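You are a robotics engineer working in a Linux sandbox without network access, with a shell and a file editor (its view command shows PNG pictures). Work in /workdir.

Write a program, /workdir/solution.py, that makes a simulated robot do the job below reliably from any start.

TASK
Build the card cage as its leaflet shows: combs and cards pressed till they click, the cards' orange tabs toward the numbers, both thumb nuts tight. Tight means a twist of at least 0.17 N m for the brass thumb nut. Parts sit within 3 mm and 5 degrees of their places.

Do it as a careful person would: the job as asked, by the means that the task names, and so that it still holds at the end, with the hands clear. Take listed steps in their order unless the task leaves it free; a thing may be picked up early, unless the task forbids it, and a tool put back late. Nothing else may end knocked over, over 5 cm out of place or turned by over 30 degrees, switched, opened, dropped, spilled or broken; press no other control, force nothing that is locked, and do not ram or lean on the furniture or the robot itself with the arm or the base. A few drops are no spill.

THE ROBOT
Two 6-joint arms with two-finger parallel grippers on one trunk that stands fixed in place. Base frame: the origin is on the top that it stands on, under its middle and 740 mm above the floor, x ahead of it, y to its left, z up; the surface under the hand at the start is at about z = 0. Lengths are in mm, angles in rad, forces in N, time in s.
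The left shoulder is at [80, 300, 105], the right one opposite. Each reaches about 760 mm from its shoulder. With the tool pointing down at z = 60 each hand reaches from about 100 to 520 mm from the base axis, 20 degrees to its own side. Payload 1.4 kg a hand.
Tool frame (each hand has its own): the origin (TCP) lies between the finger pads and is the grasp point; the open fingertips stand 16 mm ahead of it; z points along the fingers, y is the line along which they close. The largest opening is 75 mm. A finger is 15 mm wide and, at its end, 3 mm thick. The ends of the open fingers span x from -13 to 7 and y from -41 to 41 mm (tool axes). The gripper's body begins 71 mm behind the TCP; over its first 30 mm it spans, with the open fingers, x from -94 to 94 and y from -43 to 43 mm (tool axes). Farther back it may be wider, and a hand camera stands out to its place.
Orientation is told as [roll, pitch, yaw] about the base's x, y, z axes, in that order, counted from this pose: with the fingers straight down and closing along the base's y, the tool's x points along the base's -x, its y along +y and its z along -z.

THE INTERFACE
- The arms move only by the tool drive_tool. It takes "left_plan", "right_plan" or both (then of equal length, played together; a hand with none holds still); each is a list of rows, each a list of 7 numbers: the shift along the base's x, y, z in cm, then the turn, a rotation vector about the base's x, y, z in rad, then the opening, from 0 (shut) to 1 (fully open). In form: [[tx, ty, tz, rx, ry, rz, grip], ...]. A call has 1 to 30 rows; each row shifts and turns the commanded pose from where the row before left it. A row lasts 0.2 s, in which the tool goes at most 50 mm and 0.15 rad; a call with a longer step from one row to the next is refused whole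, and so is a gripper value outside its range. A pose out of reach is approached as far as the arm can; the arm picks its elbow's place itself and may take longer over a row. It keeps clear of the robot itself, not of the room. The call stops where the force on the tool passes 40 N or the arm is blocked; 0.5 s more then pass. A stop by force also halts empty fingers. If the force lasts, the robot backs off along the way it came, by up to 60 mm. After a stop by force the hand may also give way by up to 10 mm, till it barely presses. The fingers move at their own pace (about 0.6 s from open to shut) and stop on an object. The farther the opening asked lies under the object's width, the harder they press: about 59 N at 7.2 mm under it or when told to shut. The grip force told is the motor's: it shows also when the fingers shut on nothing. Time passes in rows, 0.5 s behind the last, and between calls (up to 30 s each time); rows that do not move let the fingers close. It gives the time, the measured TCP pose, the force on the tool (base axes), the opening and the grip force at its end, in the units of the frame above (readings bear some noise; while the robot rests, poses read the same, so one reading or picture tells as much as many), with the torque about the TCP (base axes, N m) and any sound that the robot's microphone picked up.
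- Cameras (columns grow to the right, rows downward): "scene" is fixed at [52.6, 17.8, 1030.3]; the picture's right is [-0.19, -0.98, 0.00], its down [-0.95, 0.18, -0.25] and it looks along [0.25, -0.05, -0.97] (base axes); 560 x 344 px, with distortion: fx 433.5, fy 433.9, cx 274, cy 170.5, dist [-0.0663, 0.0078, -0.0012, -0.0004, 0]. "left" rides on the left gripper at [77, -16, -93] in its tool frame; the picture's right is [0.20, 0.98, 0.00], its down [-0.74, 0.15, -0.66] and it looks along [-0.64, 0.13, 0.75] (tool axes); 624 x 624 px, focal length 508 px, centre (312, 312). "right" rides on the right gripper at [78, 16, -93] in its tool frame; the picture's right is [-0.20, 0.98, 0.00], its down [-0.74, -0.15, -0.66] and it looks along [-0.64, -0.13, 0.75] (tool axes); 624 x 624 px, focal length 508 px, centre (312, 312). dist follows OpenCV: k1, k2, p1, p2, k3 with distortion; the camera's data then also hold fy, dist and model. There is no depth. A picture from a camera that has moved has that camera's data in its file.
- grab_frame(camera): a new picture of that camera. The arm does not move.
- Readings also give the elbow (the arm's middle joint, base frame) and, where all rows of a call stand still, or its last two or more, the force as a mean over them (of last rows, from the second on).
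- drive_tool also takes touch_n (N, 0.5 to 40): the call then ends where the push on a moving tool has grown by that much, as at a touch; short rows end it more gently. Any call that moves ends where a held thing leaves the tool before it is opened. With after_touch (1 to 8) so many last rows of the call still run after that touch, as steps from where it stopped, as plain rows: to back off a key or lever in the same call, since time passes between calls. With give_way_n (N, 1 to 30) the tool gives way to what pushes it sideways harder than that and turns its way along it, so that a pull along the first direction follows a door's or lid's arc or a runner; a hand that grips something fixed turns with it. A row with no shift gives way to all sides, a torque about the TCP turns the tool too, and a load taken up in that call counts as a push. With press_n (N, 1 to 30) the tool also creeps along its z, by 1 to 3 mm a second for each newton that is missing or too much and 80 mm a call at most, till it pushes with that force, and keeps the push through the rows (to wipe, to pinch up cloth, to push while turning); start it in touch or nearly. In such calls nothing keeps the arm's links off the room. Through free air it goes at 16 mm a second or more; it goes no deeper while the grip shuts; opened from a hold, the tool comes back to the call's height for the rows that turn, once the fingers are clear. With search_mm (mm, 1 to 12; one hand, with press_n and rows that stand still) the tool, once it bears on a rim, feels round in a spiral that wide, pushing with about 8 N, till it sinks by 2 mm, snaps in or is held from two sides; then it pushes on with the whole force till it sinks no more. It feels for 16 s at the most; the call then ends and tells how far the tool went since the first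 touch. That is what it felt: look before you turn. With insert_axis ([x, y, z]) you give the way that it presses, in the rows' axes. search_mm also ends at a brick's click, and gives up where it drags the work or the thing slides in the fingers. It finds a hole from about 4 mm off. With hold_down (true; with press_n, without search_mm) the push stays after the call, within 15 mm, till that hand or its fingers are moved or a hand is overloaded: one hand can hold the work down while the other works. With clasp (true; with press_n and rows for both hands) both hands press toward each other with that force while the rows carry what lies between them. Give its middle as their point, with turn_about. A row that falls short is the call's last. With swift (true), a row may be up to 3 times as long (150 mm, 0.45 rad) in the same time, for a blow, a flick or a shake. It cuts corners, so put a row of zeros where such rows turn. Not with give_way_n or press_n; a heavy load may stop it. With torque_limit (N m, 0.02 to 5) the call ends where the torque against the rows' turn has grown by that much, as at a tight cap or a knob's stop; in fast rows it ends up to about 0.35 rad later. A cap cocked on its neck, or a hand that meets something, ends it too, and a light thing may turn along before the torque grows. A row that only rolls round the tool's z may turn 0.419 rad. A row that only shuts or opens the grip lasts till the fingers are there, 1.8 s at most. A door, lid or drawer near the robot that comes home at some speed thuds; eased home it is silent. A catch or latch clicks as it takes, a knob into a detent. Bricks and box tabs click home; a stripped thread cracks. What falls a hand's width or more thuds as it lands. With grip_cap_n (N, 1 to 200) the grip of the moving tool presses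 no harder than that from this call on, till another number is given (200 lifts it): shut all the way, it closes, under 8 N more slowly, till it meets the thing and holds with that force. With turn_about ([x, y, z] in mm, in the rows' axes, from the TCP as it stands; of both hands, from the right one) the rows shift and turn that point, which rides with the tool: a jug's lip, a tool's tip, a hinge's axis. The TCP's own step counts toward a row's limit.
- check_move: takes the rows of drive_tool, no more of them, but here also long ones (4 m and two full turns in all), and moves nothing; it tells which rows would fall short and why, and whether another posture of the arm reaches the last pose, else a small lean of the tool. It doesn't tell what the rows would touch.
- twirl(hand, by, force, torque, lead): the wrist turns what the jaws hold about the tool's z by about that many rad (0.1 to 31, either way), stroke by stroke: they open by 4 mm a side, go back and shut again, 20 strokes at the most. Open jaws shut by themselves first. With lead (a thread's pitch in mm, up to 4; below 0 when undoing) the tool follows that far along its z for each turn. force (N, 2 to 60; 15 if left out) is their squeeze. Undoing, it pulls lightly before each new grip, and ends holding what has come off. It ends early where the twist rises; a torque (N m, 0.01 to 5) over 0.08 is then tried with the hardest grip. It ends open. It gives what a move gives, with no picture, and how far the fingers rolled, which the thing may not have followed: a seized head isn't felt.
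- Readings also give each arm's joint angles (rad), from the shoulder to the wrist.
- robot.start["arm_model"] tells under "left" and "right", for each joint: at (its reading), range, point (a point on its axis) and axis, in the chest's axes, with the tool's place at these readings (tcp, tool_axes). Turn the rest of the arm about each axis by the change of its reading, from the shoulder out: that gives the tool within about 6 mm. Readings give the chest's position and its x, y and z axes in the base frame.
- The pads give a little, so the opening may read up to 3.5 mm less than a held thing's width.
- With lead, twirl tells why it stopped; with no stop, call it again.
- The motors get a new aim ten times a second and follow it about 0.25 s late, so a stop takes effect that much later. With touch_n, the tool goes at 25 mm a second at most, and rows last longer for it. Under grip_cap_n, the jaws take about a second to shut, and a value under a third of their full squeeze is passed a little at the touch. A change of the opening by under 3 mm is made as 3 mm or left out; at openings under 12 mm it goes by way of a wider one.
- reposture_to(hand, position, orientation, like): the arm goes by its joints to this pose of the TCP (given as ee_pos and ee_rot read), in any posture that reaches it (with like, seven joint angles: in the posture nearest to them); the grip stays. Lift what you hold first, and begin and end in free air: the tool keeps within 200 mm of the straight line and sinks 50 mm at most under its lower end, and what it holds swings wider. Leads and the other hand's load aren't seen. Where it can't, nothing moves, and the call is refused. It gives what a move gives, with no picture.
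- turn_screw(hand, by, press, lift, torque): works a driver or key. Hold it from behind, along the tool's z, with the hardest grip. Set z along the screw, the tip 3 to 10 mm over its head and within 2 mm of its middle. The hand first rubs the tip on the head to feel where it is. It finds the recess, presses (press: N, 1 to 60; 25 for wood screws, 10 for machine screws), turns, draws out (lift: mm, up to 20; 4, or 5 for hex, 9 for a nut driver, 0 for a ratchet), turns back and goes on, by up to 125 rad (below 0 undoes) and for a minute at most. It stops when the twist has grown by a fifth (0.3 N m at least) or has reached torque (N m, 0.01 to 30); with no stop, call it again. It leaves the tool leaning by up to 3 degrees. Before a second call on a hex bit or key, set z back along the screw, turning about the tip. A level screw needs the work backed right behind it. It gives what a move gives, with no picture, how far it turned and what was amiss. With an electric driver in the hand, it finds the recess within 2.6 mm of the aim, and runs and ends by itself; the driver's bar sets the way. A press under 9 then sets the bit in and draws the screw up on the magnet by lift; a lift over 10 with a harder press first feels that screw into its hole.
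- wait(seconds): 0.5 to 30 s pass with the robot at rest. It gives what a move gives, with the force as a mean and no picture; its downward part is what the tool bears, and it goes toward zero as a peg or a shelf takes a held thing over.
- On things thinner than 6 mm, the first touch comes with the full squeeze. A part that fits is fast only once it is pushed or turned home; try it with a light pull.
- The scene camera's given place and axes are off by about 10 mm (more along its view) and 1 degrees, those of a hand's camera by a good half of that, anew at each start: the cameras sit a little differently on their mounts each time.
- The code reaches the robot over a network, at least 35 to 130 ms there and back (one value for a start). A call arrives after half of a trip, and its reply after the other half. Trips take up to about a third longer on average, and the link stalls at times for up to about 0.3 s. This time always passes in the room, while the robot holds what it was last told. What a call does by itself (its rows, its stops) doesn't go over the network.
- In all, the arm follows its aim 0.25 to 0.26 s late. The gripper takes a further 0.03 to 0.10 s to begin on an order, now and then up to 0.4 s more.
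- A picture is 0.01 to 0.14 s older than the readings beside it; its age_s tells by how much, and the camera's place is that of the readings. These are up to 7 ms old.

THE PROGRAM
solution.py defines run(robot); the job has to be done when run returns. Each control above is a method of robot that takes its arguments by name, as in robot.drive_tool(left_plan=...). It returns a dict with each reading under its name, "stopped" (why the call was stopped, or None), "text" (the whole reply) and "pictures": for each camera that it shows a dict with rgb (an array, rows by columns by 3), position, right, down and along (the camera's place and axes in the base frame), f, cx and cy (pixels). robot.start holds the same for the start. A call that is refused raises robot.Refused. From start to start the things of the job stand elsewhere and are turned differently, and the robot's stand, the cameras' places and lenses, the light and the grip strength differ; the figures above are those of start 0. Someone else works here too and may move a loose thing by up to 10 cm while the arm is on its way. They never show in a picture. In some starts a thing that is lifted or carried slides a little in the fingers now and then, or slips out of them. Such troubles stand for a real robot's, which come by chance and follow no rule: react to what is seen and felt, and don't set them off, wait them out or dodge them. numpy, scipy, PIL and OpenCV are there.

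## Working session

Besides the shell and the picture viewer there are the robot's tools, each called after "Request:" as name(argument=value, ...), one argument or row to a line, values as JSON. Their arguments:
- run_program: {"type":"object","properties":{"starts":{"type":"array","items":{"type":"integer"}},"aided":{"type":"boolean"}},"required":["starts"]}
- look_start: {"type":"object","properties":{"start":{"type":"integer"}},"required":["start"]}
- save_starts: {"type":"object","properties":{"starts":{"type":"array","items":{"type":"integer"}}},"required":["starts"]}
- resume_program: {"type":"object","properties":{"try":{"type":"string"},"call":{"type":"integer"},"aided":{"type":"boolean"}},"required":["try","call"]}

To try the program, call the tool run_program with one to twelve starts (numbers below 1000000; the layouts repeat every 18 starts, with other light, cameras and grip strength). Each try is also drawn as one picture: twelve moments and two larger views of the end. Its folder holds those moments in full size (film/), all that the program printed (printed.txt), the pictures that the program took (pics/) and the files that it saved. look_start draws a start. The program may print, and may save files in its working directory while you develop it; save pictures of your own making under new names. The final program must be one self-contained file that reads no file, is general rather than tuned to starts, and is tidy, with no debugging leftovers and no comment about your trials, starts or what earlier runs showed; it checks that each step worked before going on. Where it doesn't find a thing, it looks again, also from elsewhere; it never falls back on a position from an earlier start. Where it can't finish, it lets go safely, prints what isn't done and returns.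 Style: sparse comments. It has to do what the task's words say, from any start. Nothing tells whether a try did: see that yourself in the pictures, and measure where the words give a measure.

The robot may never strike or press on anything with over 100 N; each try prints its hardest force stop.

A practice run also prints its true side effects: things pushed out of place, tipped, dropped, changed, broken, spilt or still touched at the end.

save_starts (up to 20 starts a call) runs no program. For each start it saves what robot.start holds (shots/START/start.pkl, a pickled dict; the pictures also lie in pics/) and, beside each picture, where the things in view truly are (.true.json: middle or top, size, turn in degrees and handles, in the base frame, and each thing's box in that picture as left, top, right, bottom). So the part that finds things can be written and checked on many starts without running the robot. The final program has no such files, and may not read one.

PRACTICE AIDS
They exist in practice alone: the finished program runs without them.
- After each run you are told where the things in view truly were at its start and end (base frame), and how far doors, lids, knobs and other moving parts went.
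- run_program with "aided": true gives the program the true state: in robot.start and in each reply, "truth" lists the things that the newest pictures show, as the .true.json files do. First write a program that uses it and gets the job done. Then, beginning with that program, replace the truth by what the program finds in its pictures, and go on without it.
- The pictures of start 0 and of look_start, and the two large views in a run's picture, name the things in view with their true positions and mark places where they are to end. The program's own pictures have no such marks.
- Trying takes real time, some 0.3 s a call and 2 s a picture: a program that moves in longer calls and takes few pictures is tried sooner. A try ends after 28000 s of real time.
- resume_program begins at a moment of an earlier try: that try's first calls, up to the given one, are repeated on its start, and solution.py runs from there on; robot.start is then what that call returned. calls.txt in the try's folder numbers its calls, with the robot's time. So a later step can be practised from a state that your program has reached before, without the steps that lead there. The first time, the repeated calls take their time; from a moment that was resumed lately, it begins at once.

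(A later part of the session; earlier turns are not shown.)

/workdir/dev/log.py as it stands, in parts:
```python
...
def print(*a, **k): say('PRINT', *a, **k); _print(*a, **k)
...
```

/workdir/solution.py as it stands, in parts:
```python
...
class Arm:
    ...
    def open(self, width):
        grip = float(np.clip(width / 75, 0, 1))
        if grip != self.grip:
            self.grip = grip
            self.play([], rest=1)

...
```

Request:
run_program(
  starts=[212,213,214,215,216,217],
  aided=false,
)

```text
start 212: the program ran to its end; ended at 1814 s after 1038 calls; force stops 1, the hardest at 41 N; side effects: none; picture: runs/067_start212/film.png
truly, at the start (base frame, mm): spacer pillar middle [303.0, -420.0, 38.0], turned -90.0 degrees; spacer pillar middle [303.0, -475.0, 38.0], turned -90.0 degrees; locking bar middle [176.0, -267.0, 9.0], turned -109.0 degrees; guide comb middle [311.0, -238.0, 18.0], turned -82.0 degrees; guide comb middle [138.0, -497.0, 6.0], turned 145.0 degrees; power card middle [418.0, -541.0, 37.0], turned -90.0 degrees; processor card middle [418.0, -71.0, 37.0], turned -90.0 degrees; memory card middle [418.0, 19.0, 37.0], turned -90.0 degrees; memory card middle [418.0, -451.0, 37.0], turned -90.0 degrees; video card middle [288.0, -61.0, 37.0], turned -90.0 degrees; sound card middle [418.0, -26.0, 37.0], turned -90.0 degrees; port card middle [418.0, -496.0, 37.0], turned -90.0 degrees; brass thumb nut middle [503.0, -273.0, 7.0], turned -92.0 degrees; brass thumb nut middle [493.0, -330.0, 7.0], turned -81.0 degrees; steel thumb nut middle [374.0, 324.0, 76.0], turned -90.0 degrees; cooling fan middle [374.0, 380.0, 62.0], turned -90.0 degrees
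truly, at the end (base frame, mm): spacer pillar middle [417.0, -136.0, 46.0], turned -45.0 degrees; spacer pillar middle [418.0, -384.0, 46.0], turned -61.0 degrees; locking bar middle [417.0, -260.0, 84.0], turned 90.0 degrees; guide comb middle [459.0, -260.0, 30.0], turned -90.0 degrees; guide comb middle [377.0, -260.0, 30.0], turned -90.0 degrees; power card middle [418.0, -177.0, 49.0], turned -90.0 degrees; processor card middle [418.0, -205.0, 49.0], turned -90.0 degrees; memory card middle [418.0, -233.0, 49.0], turned -90.0 degrees; memory card middle [418.0, -261.0, 49.0], turned -90.0 degrees; video card middle [418.0, -289.0, 49.0], turned -90.0 degrees; sound card middle [418.0, -317.0, 49.0], turned -90.0 degrees; port card middle [418.0, -345.0, 49.0], turned -90.0 degrees; brass thumb nut middle [418.0, -136.0, 95.0], turned -6.0 degrees; brass thumb nut middle [418.0, -384.0, 95.0], turned -30.0 degrees; steel thumb nut middle [374.0, 324.0, 76.0], turned -90.0 degrees; cooling fan middle [374.0, 380.0, 62.0], turned -90.0 degrees
trying again: the white card is not home yet

start 213: the program ran to its end; ended at 1656 s after 1022 calls; force stops 0; side effects: none; picture: runs/067_start213/film.png
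truly, at the start (base frame, mm): spacer pillar middle [303.0, -220.0, 38.0], turned -90.0 degrees; spacer pillar middle [303.0, -275.0, 38.0], turned -90.0 degrees; locking bar middle [237.0, -51.0, 10.0], turned -88.0 degrees; guide comb middle [500.0, -124.0, 6.0], turned -90.0 degrees; guide comb middle [127.0, 12.0, 6.0], turned 94.0 degrees; power card middle [418.0, -341.0, 37.0], turned -90.0 degrees; processor card middle [418.0, 129.0, 37.0], turned -90.0 degrees; memory card middle [418.0, 219.0, 37.0], turned -90.0 degrees; memory card middle [418.0, -251.0, 37.0], turned -90.0 degrees; video card middle [288.0, 139.0, 37.0], turned -90.0 degrees; sound card middle [418.0, 174.0, 37.0], turned -90.0 degrees; port card middle [418.0, -296.0, 37.0], turned -90.0 degrees; brass thumb nut middle [508.0, -384.0, 7.0], turned 60.0 degrees; brass thumb nut middle [341.0, -81.0, 7.0], turned 151.0 degrees; scrap tray middle [398.0, 365.0, 11.0], turned -90.0 degrees; cooling fan middle [374.0, 580.0, 62.0], turned -90.0 degrees
truly, at the end (base frame, mm): spacer pillar middle [418.0, 64.0, 46.0], turned -31.0 degrees; spacer pillar middle [418.0, -184.0, 46.0], turned -46.0 degrees; locking bar middle [417.0, -60.0, 84.0], turned -90.0 degrees; guide comb middle [377.0, -60.0, 30.0], turned -90.0 degrees; guide comb middle [459.0, -60.0, 30.0], turned 90.0 degrees; power card middle [418.0, 23.0, 49.0], turned -90.0 degrees; processor card middle [418.0, -5.0, 49.0], turned -90.0 degrees; memory card middle [418.0, -33.0, 49.0], turned -90.0 degrees; memory card middle [418.0, -61.0, 49.0], turned -90.0 degrees; video card middle [418.0, -89.0, 49.0], turned -90.0 degrees; sound card middle [418.0, -117.0, 49.0], turned -90.0 degrees; port card middle [418.0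, -145.0, 49.0], turned -90.0 degrees; brass thumb nut middle [418.0, -184.0, 95.0], turned -161.0 degrees; brass thumb nut middle [418.0, 64.0, 95.0], turned 57.0 degrees; scrap tray middle [398.0, 365.0, 11.0], turned -90.0 degrees; cooling fan middle [374.0, 580.0, 62.0], turned -90.0 degrees
trying again: the yellow card is not home yet

start 214: the program ran to its end; ended at 1896 s after 1159 calls; force stops 0; side effects: none; picture: runs/067_start214/film.png
truly, at the start (base frame, mm): spacer pillar middle [303.0, -220.0, 38.0], turned -90.0 degrees; spacer pillar middle [303.0, -275.0, 38.0], turned -90.0 degrees; locking bar middle [221.0, -66.0, 13.0], turned -88.0 degrees; guide comb middle [319.0, -49.0, 18.0], turned -89.0 degrees; guide comb middle [265.0, 2.0, 18.0], turned -94.0 degrees; power card middle [418.0, -341.0, 37.0], turned -90.0 degrees; processor card middle [418.0, 129.0, 37.0], turned -90.0 degrees; memory card middle [418.0, 219.0, 37.0], turned -90.0 degrees; memory card middle [418.0, -251.0, 37.0], turned -90.0 degrees; video card middle [288.0, 139.0, 37.0], turned -90.0 degrees; sound card middle [418.0, 174.0, 37.0], turned -90.0 degrees; port card middle [418.0, -296.0, 37.0], turned -90.0 degrees; brass thumb nut middle [172.0, -111.0, 7.0], turned -124.0 degrees; brass thumb nut middle [555.0, -268.0, 7.0], turned -12.0 degrees; scrap tray middle [398.0, 365.0, 11.0], turned -90.0 degrees; steel thumb nut middle [374.0, 524.0, 76.0], turned -90.0 degrees
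truly, at the end (base frame, mm): spacer pillar middle [418.0, 64.0, 46.0], turned -31.0 degrees; spacer pillar middle [418.0, -184.0, 46.0], turned -44.0 degrees; locking bar middle [418.0, -60.0, 84.0], turned -90.0 degrees; guide comb middle [377.0, -60.0, 30.0], turned -90.0 degrees; guide comb middle [459.0, -60.0, 30.0], turned -90.0 degrees; power card middle [418.0, 23.0, 49.0], turned -90.0 degrees; processor card middle [418.0, -5.0, 49.0], turned -90.0 degrees; memory card middle [418.0, -32.0, 49.0], turned -90.0 degrees; memory card middle [418.0, -61.0, 49.0], turned -90.0 degrees; video card middle [418.0, -89.0, 49.0], turned -90.0 degrees; sound card middle [418.0, -117.0, 49.0], turned -90.0 degrees; port card middle [418.0, -145.0, 49.0], turned -90.0 degrees; brass thumb nut middle [418.0, 64.0, 95.0], turned -77.0 degrees; brass thumb nut middle [418.0, -184.0, 95.0], turned 42.0 degrees; scrap tray middle [398.0, 365.0, 11.0], turned -90.0 degrees; steel thumb nut middle [374.0, 524.0, 76.0], turned -90.0 degrees
trying again: stopped on the way: stopped in row 5 (right hand): the held thing left the tool; the commanded pose is now the measured one
trying again: the yellow card is not home yet

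start 215: the program ran to its end; ended at 1724 s after 1015 calls; force stops 0; side effects: none; picture: runs/067_start215/film.png
truly, at the start (base frame, mm): spacer pillar middle [303.0, -220.0, 38.0], turned -90.0 degrees; spacer pillar middle [303.0, -275.0, 38.0], turned -90.0 degrees; locking bar middle [178.0, -10.0, 4.0], turned -89.0 degrees; guide comb middle [287.0, -63.0, 6.0], turned -92.0 degrees; guide comb middle [258.0, -50.0, 18.0], turned -90.0 degrees; power card middle [418.0, -341.0, 37.0], turned -90.0 degrees; processor card middle [418.0, 129.0, 37.0], turned -90.0 degrees; memory card middle [418.0, 219.0, 37.0], turned -90.0 degrees; memory card middle [418.0, -251.0, 37.0], turned -90.0 degrees; video card middle [288.0, 139.0, 37.0], turned -90.0 degrees; sound card middle [418.0, 174.0, 37.0], turned -90.0 degrees; port card middle [418.0, -296.0, 37.0], turned -90.0 degrees; brass thumb nut middle [365.0, -209.0, 7.0], turned 113.0 degrees; brass thumb nut middle [331.0, -320.0, 7.0], turned 175.0 degrees; scrap tray middle [398.0, 365.0, 11.0], turned -90.0 degrees; steel thumb nut middle [374.0, 524.0, 76.0], turned -90.0 degrees
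truly, at the end (base frame, mm): spacer pillar middle [418.0, 64.0, 46.0], turned -29.0 degrees; spacer pillar middle [418.0, -184.0, 46.0], turned -104.0 degrees; locking bar middle [418.0, -60.0, 84.0], turned -90.0 degrees; guide comb middle [377.0, -60.0, 30.0], turned 90.0 degrees; guide comb middle [459.0, -60.0, 30.0], turned -90.0 degrees; power card middle [418.0, 23.0, 49.0], turned -90.0 degrees; processor card middle [418.0, -5.0, 49.0], turned -90.0 degrees; memory card middle [418.0, -32.0, 49.0], turned -90.0 degrees; memory card middle [418.0, -61.0, 49.0], turned -90.0 degrees; video card middle [418.0, -89.0, 49.0], turned -90.0 degrees; sound card middle [418.0, -117.0, 49.0], turned -90.0 degrees; port card middle [418.0, -145.0, 49.0], turned -90.0 degrees; brass thumb nut middle [418.0, 64.0, 95.0], turned 137.0 degrees; brass thumb nut middle [418.0, -184.0, 95.0], turned -116.0 degrees; scrap tray middle [398.0, 365.0, 11.0], turned -90.0 degrees; steel thumb nut middle [374.0, 524.0, 76.0], turned -90.0 degrees
trying again: the yellow card is not home yet

start 216: the program ran to its end; ended at 1859 s after 1102 calls; force stops 0; side effects: none; picture: runs/067_start216/film.png
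truly, at the start (base frame, mm): spacer pillar middle [303.0, -270.0, 38.0], turned -90.0 degrees; spacer pillar middle [303.0, -325.0, 38.0], turned -90.0 degrees; locking bar middle [217.0, -104.0, 13.0], turned -90.0 degrees; guide comb middle [302.0, -95.0, 18.0], turned -85.0 degrees; guide comb middle [262.0, -112.0, 18.0], turned -90.0 degrees; power card middle [418.0, -391.0, 37.0], turned -90.0 degrees; processor card middle [418.0, 79.0, 37.0], turned -90.0 degrees; memory card middle [418.0, 169.0, 37.0], turned -90.0 degrees; memory card middle [418.0, -301.0, 37.0], turned -90.0 degrees; video card middle [288.0, 89.0, 37.0], turned -90.0 degrees; sound card middle [418.0, 124.0, 37.0], turned -90.0 degrees; port card middle [418.0, -346.0, 37.0], turned -90.0 degrees; brass thumb nut middle [240.0, -363.0, 7.0], turned 34.0 degrees; brass thumb nut middle [137.0, -63.0, 7.0], turned 86.0 degrees; scrap tray middle [398.0, 315.0, 11.0], turned -90.0 degrees; steel thumb nut middle [374.0, 474.0, 76.0], turned -90.0 degrees
truly, at the end (base frame, mm): spacer pillar middle [418.0, -234.0, 46.0], turned -65.0 degrees; spacer pillar middle [418.0, 14.0, 46.0], turned -73.0 degrees; locking bar middle [418.0, -110.0, 84.0], turned -90.0 degrees; guide comb middle [377.0, -110.0, 30.0], turned -90.0 degrees; guide comb middle [459.0, -110.0, 30.0], turned 90.0 degrees; power card middle [418.0, -27.0, 49.0], turned -90.0 degrees; processor card middle [418.0, -55.0, 49.0], turned -90.0 degrees; memory card middle [418.0, -83.0, 49.0], turned -90.0 degrees; memory card middle [418.0, -111.0, 49.0], turned -90.0 degrees; video card middle [418.0, -139.0, 49.0], turned -90.0 degrees; sound card middle [418.0, -167.0, 49.0], turned -90.0 degrees; port card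 middle [418.0, -195.0, 49.0], turned -90.0 degrees; brass thumb nut middle [418.0, -234.0, 95.0], turned 158.0 degrees; brass thumb nut middle [418.0, 14.0, 95.0], turned 139.0 degrees; steel thumb nut middle [374.0, 474.0, 76.0], turned -90.0 degrees; scrap tray middle [398.0, 315.0, 11.0], turned -90.0 degrees
trying again: stopped on the way: stopped in row 9 (left hand): the held thing left the tool; the commanded pose is now the measured one
trying again: the comb is not home yet
trying again: the yellow card is not home yet

start 217: the program ran to its end; ended at 1750 s after 1030 calls; force stops 0; side effects: none; picture: runs/067_start217/film.png
truly, at the start (base frame, mm): spacer pillar middle [303.0, -220.0, 38.0], turned -90.0 degrees; spacer pillar middle [303.0, -275.0, 38.0], turned -90.0 degrees; locking bar middle [188.0, -48.0, 8.0], turned -90.0 degrees; guide comb middle [322.0, -83.0, 6.0], turned 81.0 degrees; guide comb middle [241.0, -15.0, 18.0], turned -92.0 degrees; power card middle [418.0, -341.0, 37.0], turned -90.0 degrees; processor card middle [418.0, 129.0, 37.0], turned -90.0 degrees; memory card middle [418.0, 219.0, 37.0], turned -90.0 degrees; memory card middle [418.0, -251.0, 37.0], turned -90.0 degrees; video card middle [288.0, 139.0, 37.0], turned -90.0 degrees; sound card middle [418.0, 174.0, 37.0], turned -90.0 degrees; port card middle [418.0, -296.0, 37.0], turned -90.0 degrees; brass thumb nut middle [294.0, -333.0, 7.0], turned 126.0 degrees; brass thumb nut middle [204.0, -340.0, 7.0], turned 138.0 degrees; scrap tray middle [398.0, 365.0, 11.0], turned -90.0 degrees; steel thumb nut middle [374.0, 524.0, 76.0], turned -90.0 degrees
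truly, at the end (base frame, mm): spacer pillar middle [418.0, 64.0, 46.0], turned -30.0 degrees; spacer pillar middle [418.0, -184.0, 46.0], turned -104.0 degrees; locking bar middle [418.0, -60.0, 84.0], turned -90.0 degrees; guide comb middle [377.0, -60.0, 30.0], turned 90.0 degrees; guide comb middle [459.0, -60.0, 30.0], turned -90.0 degrees; power card middle [418.0, 23.0, 49.0], turned -90.0 degrees; processor card middle [418.0, -4.0, 49.0], turned -90.0 degrees; memory card middle [418.0, -33.0, 49.0], turned -90.0 degrees; memory card middle [418.0, -61.0, 49.0], turned -90.0 degrees; video card middle [418.0, -88.0, 49.0], turned -90.0 degrees; sound card middle [418.0, -117.0, 49.0], turned -90.0 degrees; port card middle [418.0, -145.0, 49.0], turned -90.0 degrees; brass thumb nut middle [418.0, 64.0, 95.0], turned -110.0 degrees; brass thumb nut middle [418.0, -184.0, 95.0], turned -79.0 degrees; scrap tray middle [398.0, 365.0, 11.0], turned -90.0 degrees; cooling fan middle [374.0, 580.0, 62.0], turned -90.0 degrees
trying again: the yellow card is not home yet
```

```bash
cd /workdir && cmp solution.py good_v3.py && cmp solution.py runs/067_start212/solution.py && echo "same as v3 and as run 067"; ls runs | tail -7
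```

```text
same as v3 and as run 067
066_start211
067_start212
067_start213
067_start214
067_start215
067_start216
067_start217
```

Request:
run_program(
  starts=[218,219,220,221],
  aided=false,
)

```text
start 218: the program ran to its end; ended at 1919 s after 1190 calls; force stops 0; side effects: none; picture: runs/068_start218/film.png
truly, at the start (base frame, mm): spacer pillar middle [303.0, -220.0, 38.0], turned -90.0 degrees; spacer pillar middle [303.0, -275.0, 38.0], turned -90.0 degrees; locking bar middle [208.0, -105.0, 12.0], turned -83.0 degrees; guide comb middle [319.0, -31.0, 18.0], turned -86.0 degrees; guide comb middle [275.0, -80.0, 18.0], turned -86.0 degrees; power card middle [418.0, -341.0, 37.0], turned -90.0 degrees; processor card middle [418.0, 129.0, 37.0], turned -90.0 degrees; memory card middle [418.0, 219.0, 37.0], turned -90.0 degrees; memory card middle [418.0, -251.0, 37.0], turned -90.0 degrees; video card middle [288.0, 139.0, 37.0], turned -90.0 degrees; sound card middle [418.0, 174.0, 37.0], turned -90.0 degrees; port card middle [418.0, -296.0, 37.0], turned -90.0 degrees; brass thumb nut middle [425.0, -387.0, 7.0], turned -102.0 degrees; brass thumb nut middle [237.0, -348.0, 7.0], turned -36.0 degrees; scrap tray middle [398.0, 365.0, 11.0], turned -90.0 degrees; steel thumb nut middle [374.0, 524.0, 76.0], turned -90.0 degrees
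truly, at the end (base frame, mm): spacer pillar middle [418.0, 64.0, 46.0], turned -33.0 degrees; spacer pillar middle [418.0, -184.0, 46.0], turned -49.0 degrees; locking bar middle [417.0, -60.0, 84.0], turned -90.0 degrees; guide comb middle [377.0, -60.0, 30.0], turned -90.0 degrees; guide comb middle [459.0, -60.0, 30.0], turned -90.0 degrees; power card middle [418.0, 23.0, 49.0], turned -90.0 degrees; processor card middle [418.0, -5.0, 49.0], turned -90.0 degrees; memory card middle [418.0, -32.0, 49.0], turned -90.0 degrees; memory card middle [418.0, -61.0, 49.0], turned -90.0 degrees; video card middle [418.0, -89.0, 49.0], turned -90.0 degrees; sound card middle [418.0, -117.0, 49.0], turned -90.0 degrees; port card middle [418.0, -145.0, 49.0], turned -90.0 degrees; brass thumb nut middle [418.0, 64.0, 95.0], turned 42.0 degrees; brass thumb nut middle [418.0, -184.0, 95.0], turned 76.0 degrees; scrap tray middle [398.0, 365.0, 11.0], turned -90.0 degrees; steel thumb nut middle [374.0, 524.0, 76.0], turned -90.0 degrees
trying again: the yellow card is not home yet
trying again: the nut does not go in

start 219: the program ran to its end; ended at 1675 s after 979 calls; force stops 1, the hardest at 42 N; side effects: none; picture: runs/068_start219/film.png
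truly, at the start (base frame, mm): spacer pillar middle [203.0, -220.0, 38.0], turned -90.0 degrees; spacer pillar middle [203.0, -275.0, 38.0], turned -90.0 degrees; locking bar middle [96.0, -16.0, 12.0], turned -79.0 degrees; guide comb middle [395.0, 163.0, 6.0], turned 93.0 degrees; guide comb middle [155.0, -57.0, 18.0], turned -90.0 degrees; power card middle [318.0, -341.0, 37.0], turned -90.0 degrees; processor card middle [318.0, 129.0, 37.0], turned -90.0 degrees; memory card middle [318.0, 219.0, 37.0], turned -90.0 degrees; memory card middle [318.0, -251.0, 37.0], turned -90.0 degrees; video card middle [188.0, 139.0, 37.0], turned -90.0 degrees; sound card middle [318.0, 174.0, 37.0], turned -90.0 degrees; port card middle [318.0, -296.0, 37.0], turned -90.0 degrees; brass thumb nut middle [411.0, -350.0, 7.0], turned -140.0 degrees; scrap tray middle [298.0, 365.0, 11.0], turned -90.0 degrees; steel thumb nut middle [274.0, 524.0, 76.0], turned -90.0 degrees; leaflet middle [527.0, -60.0, 133.0], turned -90.0 degrees
truly, at the end (base frame, mm): spacer pillar middle [318.0, -184.0, 46.0], turned -62.0 degrees; spacer pillar middle [318.0, 64.0, 46.0], turned -60.0 degrees; locking bar middle [318.0, -60.0, 84.0], turned -90.0 degrees; guide comb middle [277.0, -60.0, 30.0], turned 90.0 degrees; guide comb middle [359.0, -60.0, 30.0], turned -90.0 degrees; power card middle [318.0, 23.0, 49.0], turned -90.0 degrees; processor card middle [318.0, -5.0, 49.0], turned -90.0 degrees; memory card middle [318.0, -33.0, 49.0], turned -90.0 degrees; memory card middle [318.0, -60.0, 49.0], turned -90.0 degrees; video card middle [318.0, -88.0, 49.0], turned -90.0 degrees; sound card middle [318.0, -117.0, 49.0], turned -90.0 degrees; port card middle [318.0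, -144.0, 49.0], turned -90.0 degrees; brass thumb nut middle [318.0, -184.0, 95.0], turned -87.0 degrees; brass thumb nut middle [318.0, 64.0, 95.0], turned 164.0 degrees; scrap tray middle [298.0, 365.0, 11.0], turned -90.0 degrees; steel thumb nut middle [274.0, 524.0, 76.0], turned -90.0 degrees
trying again: the yellow card is not home yet
trying again: the hand met something
trying again: the hand met something

start 220: the program ran to its end; ended at 1651 s after 993 calls; force stops 0; side effects: none; picture: runs/068_start220/film.png
truly, at the start (base frame, mm): spacer pillar middle [303.0, -220.0, 38.0], turned -90.0 degrees; spacer pillar middle [303.0, -275.0, 38.0], turned -90.0 degrees; locking bar middle [214.0, -50.0, 13.0], turned -90.0 degrees; guide comb middle [167.0, -191.0, 6.0], turned -88.0 degrees; guide comb middle [253.0, -100.0, 18.0], turned -91.0 degrees; power card middle [418.0, -341.0, 37.0], turned -90.0 degrees; processor card middle [418.0, 129.0, 37.0], turned -90.0 degrees; memory card middle [418.0, 219.0, 37.0], turned -90.0 degrees; memory card middle [418.0, -251.0, 37.0], turned -90.0 degrees; video card middle [288.0, 139.0, 37.0], turned -90.0 degrees; sound card middle [418.0, 174.0, 37.0], turned -90.0 degrees; port card middle [418.0, -296.0, 37.0], turned -90.0 degrees; brass thumb nut middle [300.0, -20.0, 7.0], turned 102.0 degrees; brass thumb nut middle [78.0, -80.0, 7.0], turned -83.0 degrees; scrap tray middle [398.0, 365.0, 11.0], turned -90.0 degrees; steel thumb nut middle [374.0, 524.0, 76.0], turned -90.0 degrees
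truly, at the end (base frame, mm): spacer pillar middle [418.0, 64.0, 46.0], turned -27.0 degrees; spacer pillar middle [418.0, -184.0, 46.0], turned -47.0 degrees; locking bar middle [418.0, -60.0, 84.0], turned -90.0 degrees; guide comb middle [459.0, -60.0, 30.0], turned 90.0 degrees; guide comb middle [377.0, -60.0, 30.0], turned -90.0 degrees; power card middle [418.0, 23.0, 49.0], turned -90.0 degrees; processor card middle [418.0, -5.0, 49.0], turned -90.0 degrees; memory card middle [418.0, -32.0, 49.0], turned -90.0 degrees; memory card middle [418.0, -61.0, 49.0], turned -90.0 degrees; video card middle [418.0, -88.0, 49.0], turned -90.0 degrees; sound card middle [418.0, -117.0, 49.0], turned -90.0 degrees; port card middle [418.0, -145.0, 49.0], turned -90.0 degrees; brass thumb nut middle [418.0, 64.0, 95.0], turned 112.0 degrees; brass thumb nut middle [418.0, -184.0, 95.0], turned 180.0 degrees; scrap tray middle [398.0, 365.0, 11.0], turned -90.0 degrees; steel thumb nut middle [374.0, 524.0, 76.0], turned -90.0 degrees
trying again: the yellow card is not home yet

start 221: the program ran to its end; ended at 1650 s after 965 calls; force stops 0; side effects: none; picture: runs/068_start221/film.png
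truly, at the start (base frame, mm): spacer pillar middle [303.0, -270.0, 38.0], turned -90.0 degrees; spacer pillar middle [303.0, -325.0, 38.0], turned -90.0 degrees; locking bar middle [197.0, -133.0, 12.0], turned -99.0 degrees; guide comb middle [325.0, 223.0, 6.0], turned -175.0 degrees; guide comb middle [260.0, -116.0, 18.0], turned -86.0 degrees; power card middle [418.0, -391.0, 37.0], turned -90.0 degrees; processor card middle [418.0, 79.0, 37.0], turned -90.0 degrees; memory card middle [418.0, 169.0, 37.0], turned -90.0 degrees; memory card middle [418.0, -301.0, 37.0], turned -90.0 degrees; video card middle [288.0, 89.0, 37.0], turned -90.0 degrees; sound card middle [418.0, 124.0, 37.0], turned -90.0 degrees; port card middle [418.0, -346.0, 37.0], turned -90.0 degrees; brass thumb nut middle [296.0, 38.0, 7.0], turned -67.0 degrees; brass thumb nut middle [340.0, -409.0, 7.0], turned -46.0 degrees; scrap tray middle [398.0, 315.0, 11.0], turned -90.0 degrees; steel thumb nut middle [374.0, 474.0, 76.0], turned -90.0 degrees
truly, at the end (base frame, mm): spacer pillar middle [419.0, 14.0, 46.0], turned -56.0 degrees; spacer pillar middle [418.0, -234.0, 46.0], turned -67.0 degrees; locking bar middle [418.0, -110.0, 84.0], turned -90.0 degrees; guide comb middle [459.0, -110.0, 30.0], turned 90.0 degrees; guide comb middle [377.0, -110.0, 30.0], turned -90.0 degrees; power card middle [418.0, -27.0, 49.0], turned -90.0 degrees; processor card middle [418.0, -55.0, 49.0], turned -90.0 degrees; memory card middle [418.0, -83.0, 49.0], turned -90.0 degrees; memory card middle [418.0, -111.0, 49.0], turned -90.0 degrees; video card middle [418.0, -139.0, 49.0], turned -90.0 degrees; sound card middle [418.0, -167.0, 49.0], turned -90.0 degrees; port card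 middle [418.0, -195.0, 49.0], turned -90.0 degrees; brass thumb nut middle [418.0, 14.0, 95.0], turned -43.0 degrees; brass thumb nut middle [418.0, -234.0, 95.0], turned 21.0 degrees; steel thumb nut middle [374.0, 474.0, 76.0], turned -90.0 degrees; scrap tray middle [398.0, 315.0, 11.0], turned -90.0 degrees
trying again: the yellow card is not home yet
```

```bash
cd /workdir && cmp solution.py good_v3.py && cmp solution.py runs/068_start221/solution.py && echo "final = tested file"
python3 - <<'E'
import glob
from PIL import Image, ImageDraw
ds = sorted(glob.glob('runs/067_*') + glob.glob('runs/068_*'))
print(sorted(glob.glob(ds[0] + '/film/*')))
W, H = 400, 300
out = Image.new('RGB', (4 * W, 3 * H), 'white')
for k, d in enumerate(ds):
    im = Image.open(sorted(glob.glob(d + '/film/*'))[-1]).convert('RGB'); im.thumbnail((W, H))
    ImageDraw.Draw(im).text((4, 4), d[-3:], fill='yellow'); out.paste(im, (k % 4 * W, k // 4 * H))
out.save('tmp/ends.png')
E
```

```text
final = tested file
['runs/067_start212/film/00_0s.png', 'runs/067_start212/film/01_54s.png', 'runs/067_start212/film/02_101s.png', 'runs/067_start212/film/03_180s.png', 'runs/067_start212/film/04_259s.png', 'runs/067_start212/film/05_439s.png', 'runs/067_start212/film/06_608s.png', 'runs/067_start212/film/07_891s.png', 'runs/067_start212/film/08_1041s.png', 'runs/067_start212/film/09_1280s.png', 'runs/067_start212/film/10_1496s.png', 'runs/067_start212/film/11_1814s.png']
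```

View /workdir/tmp/ends.png

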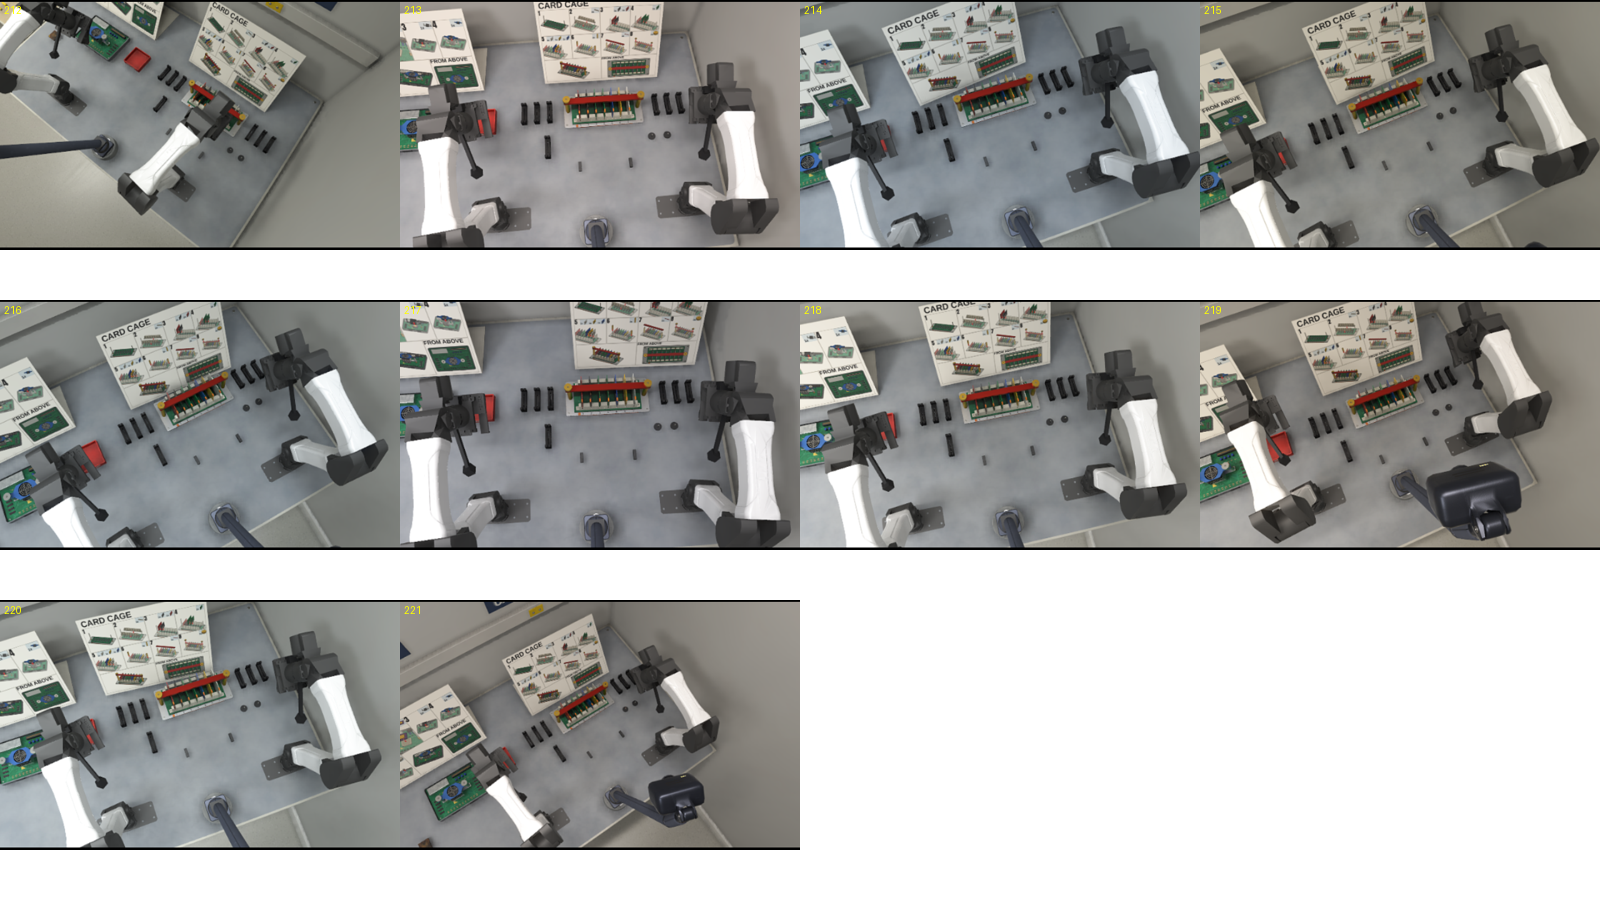

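View /workdir/runs/068_start219/film.png

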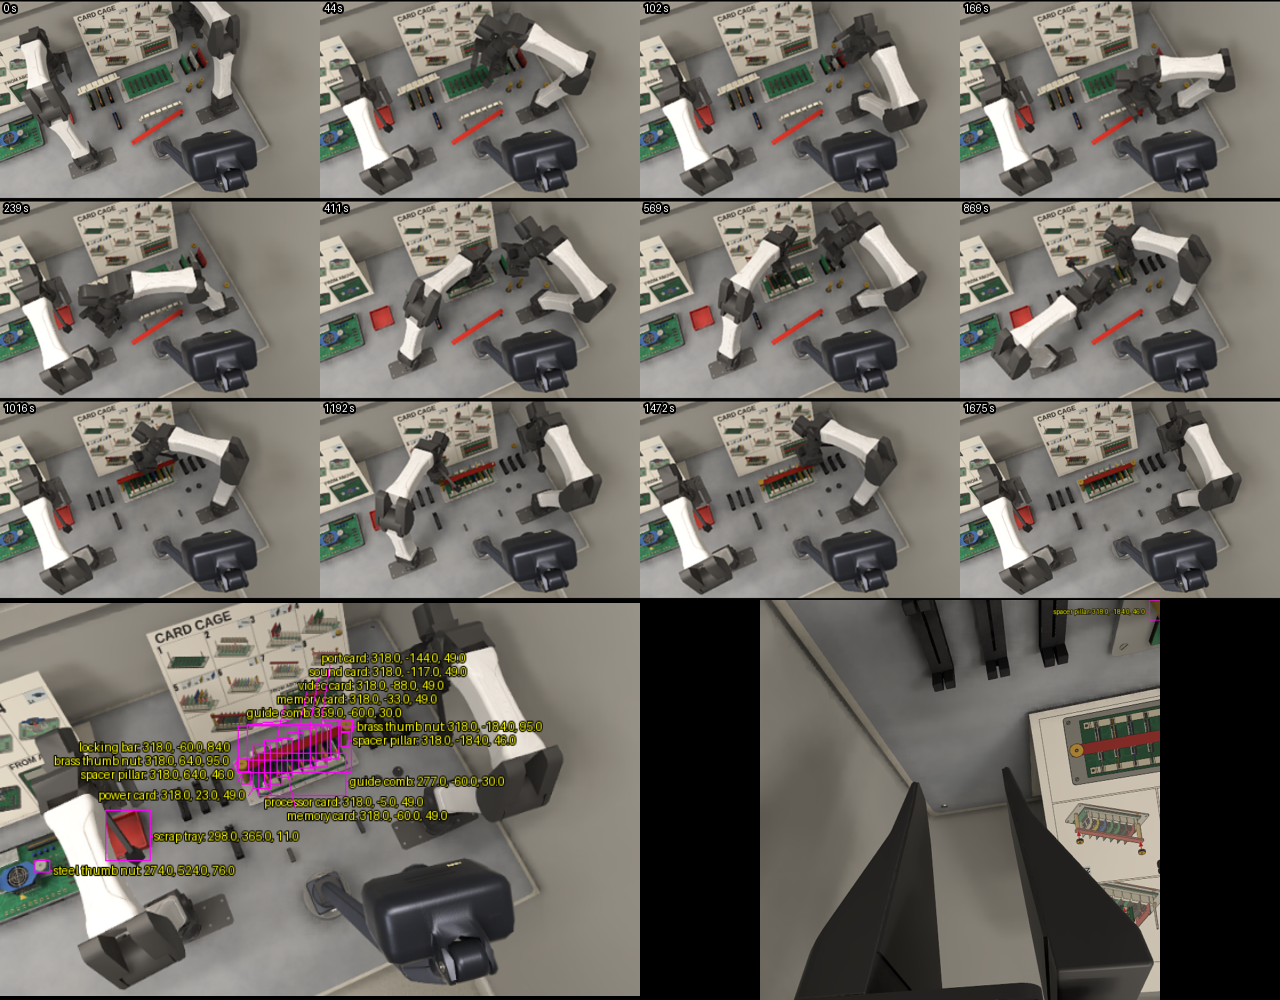

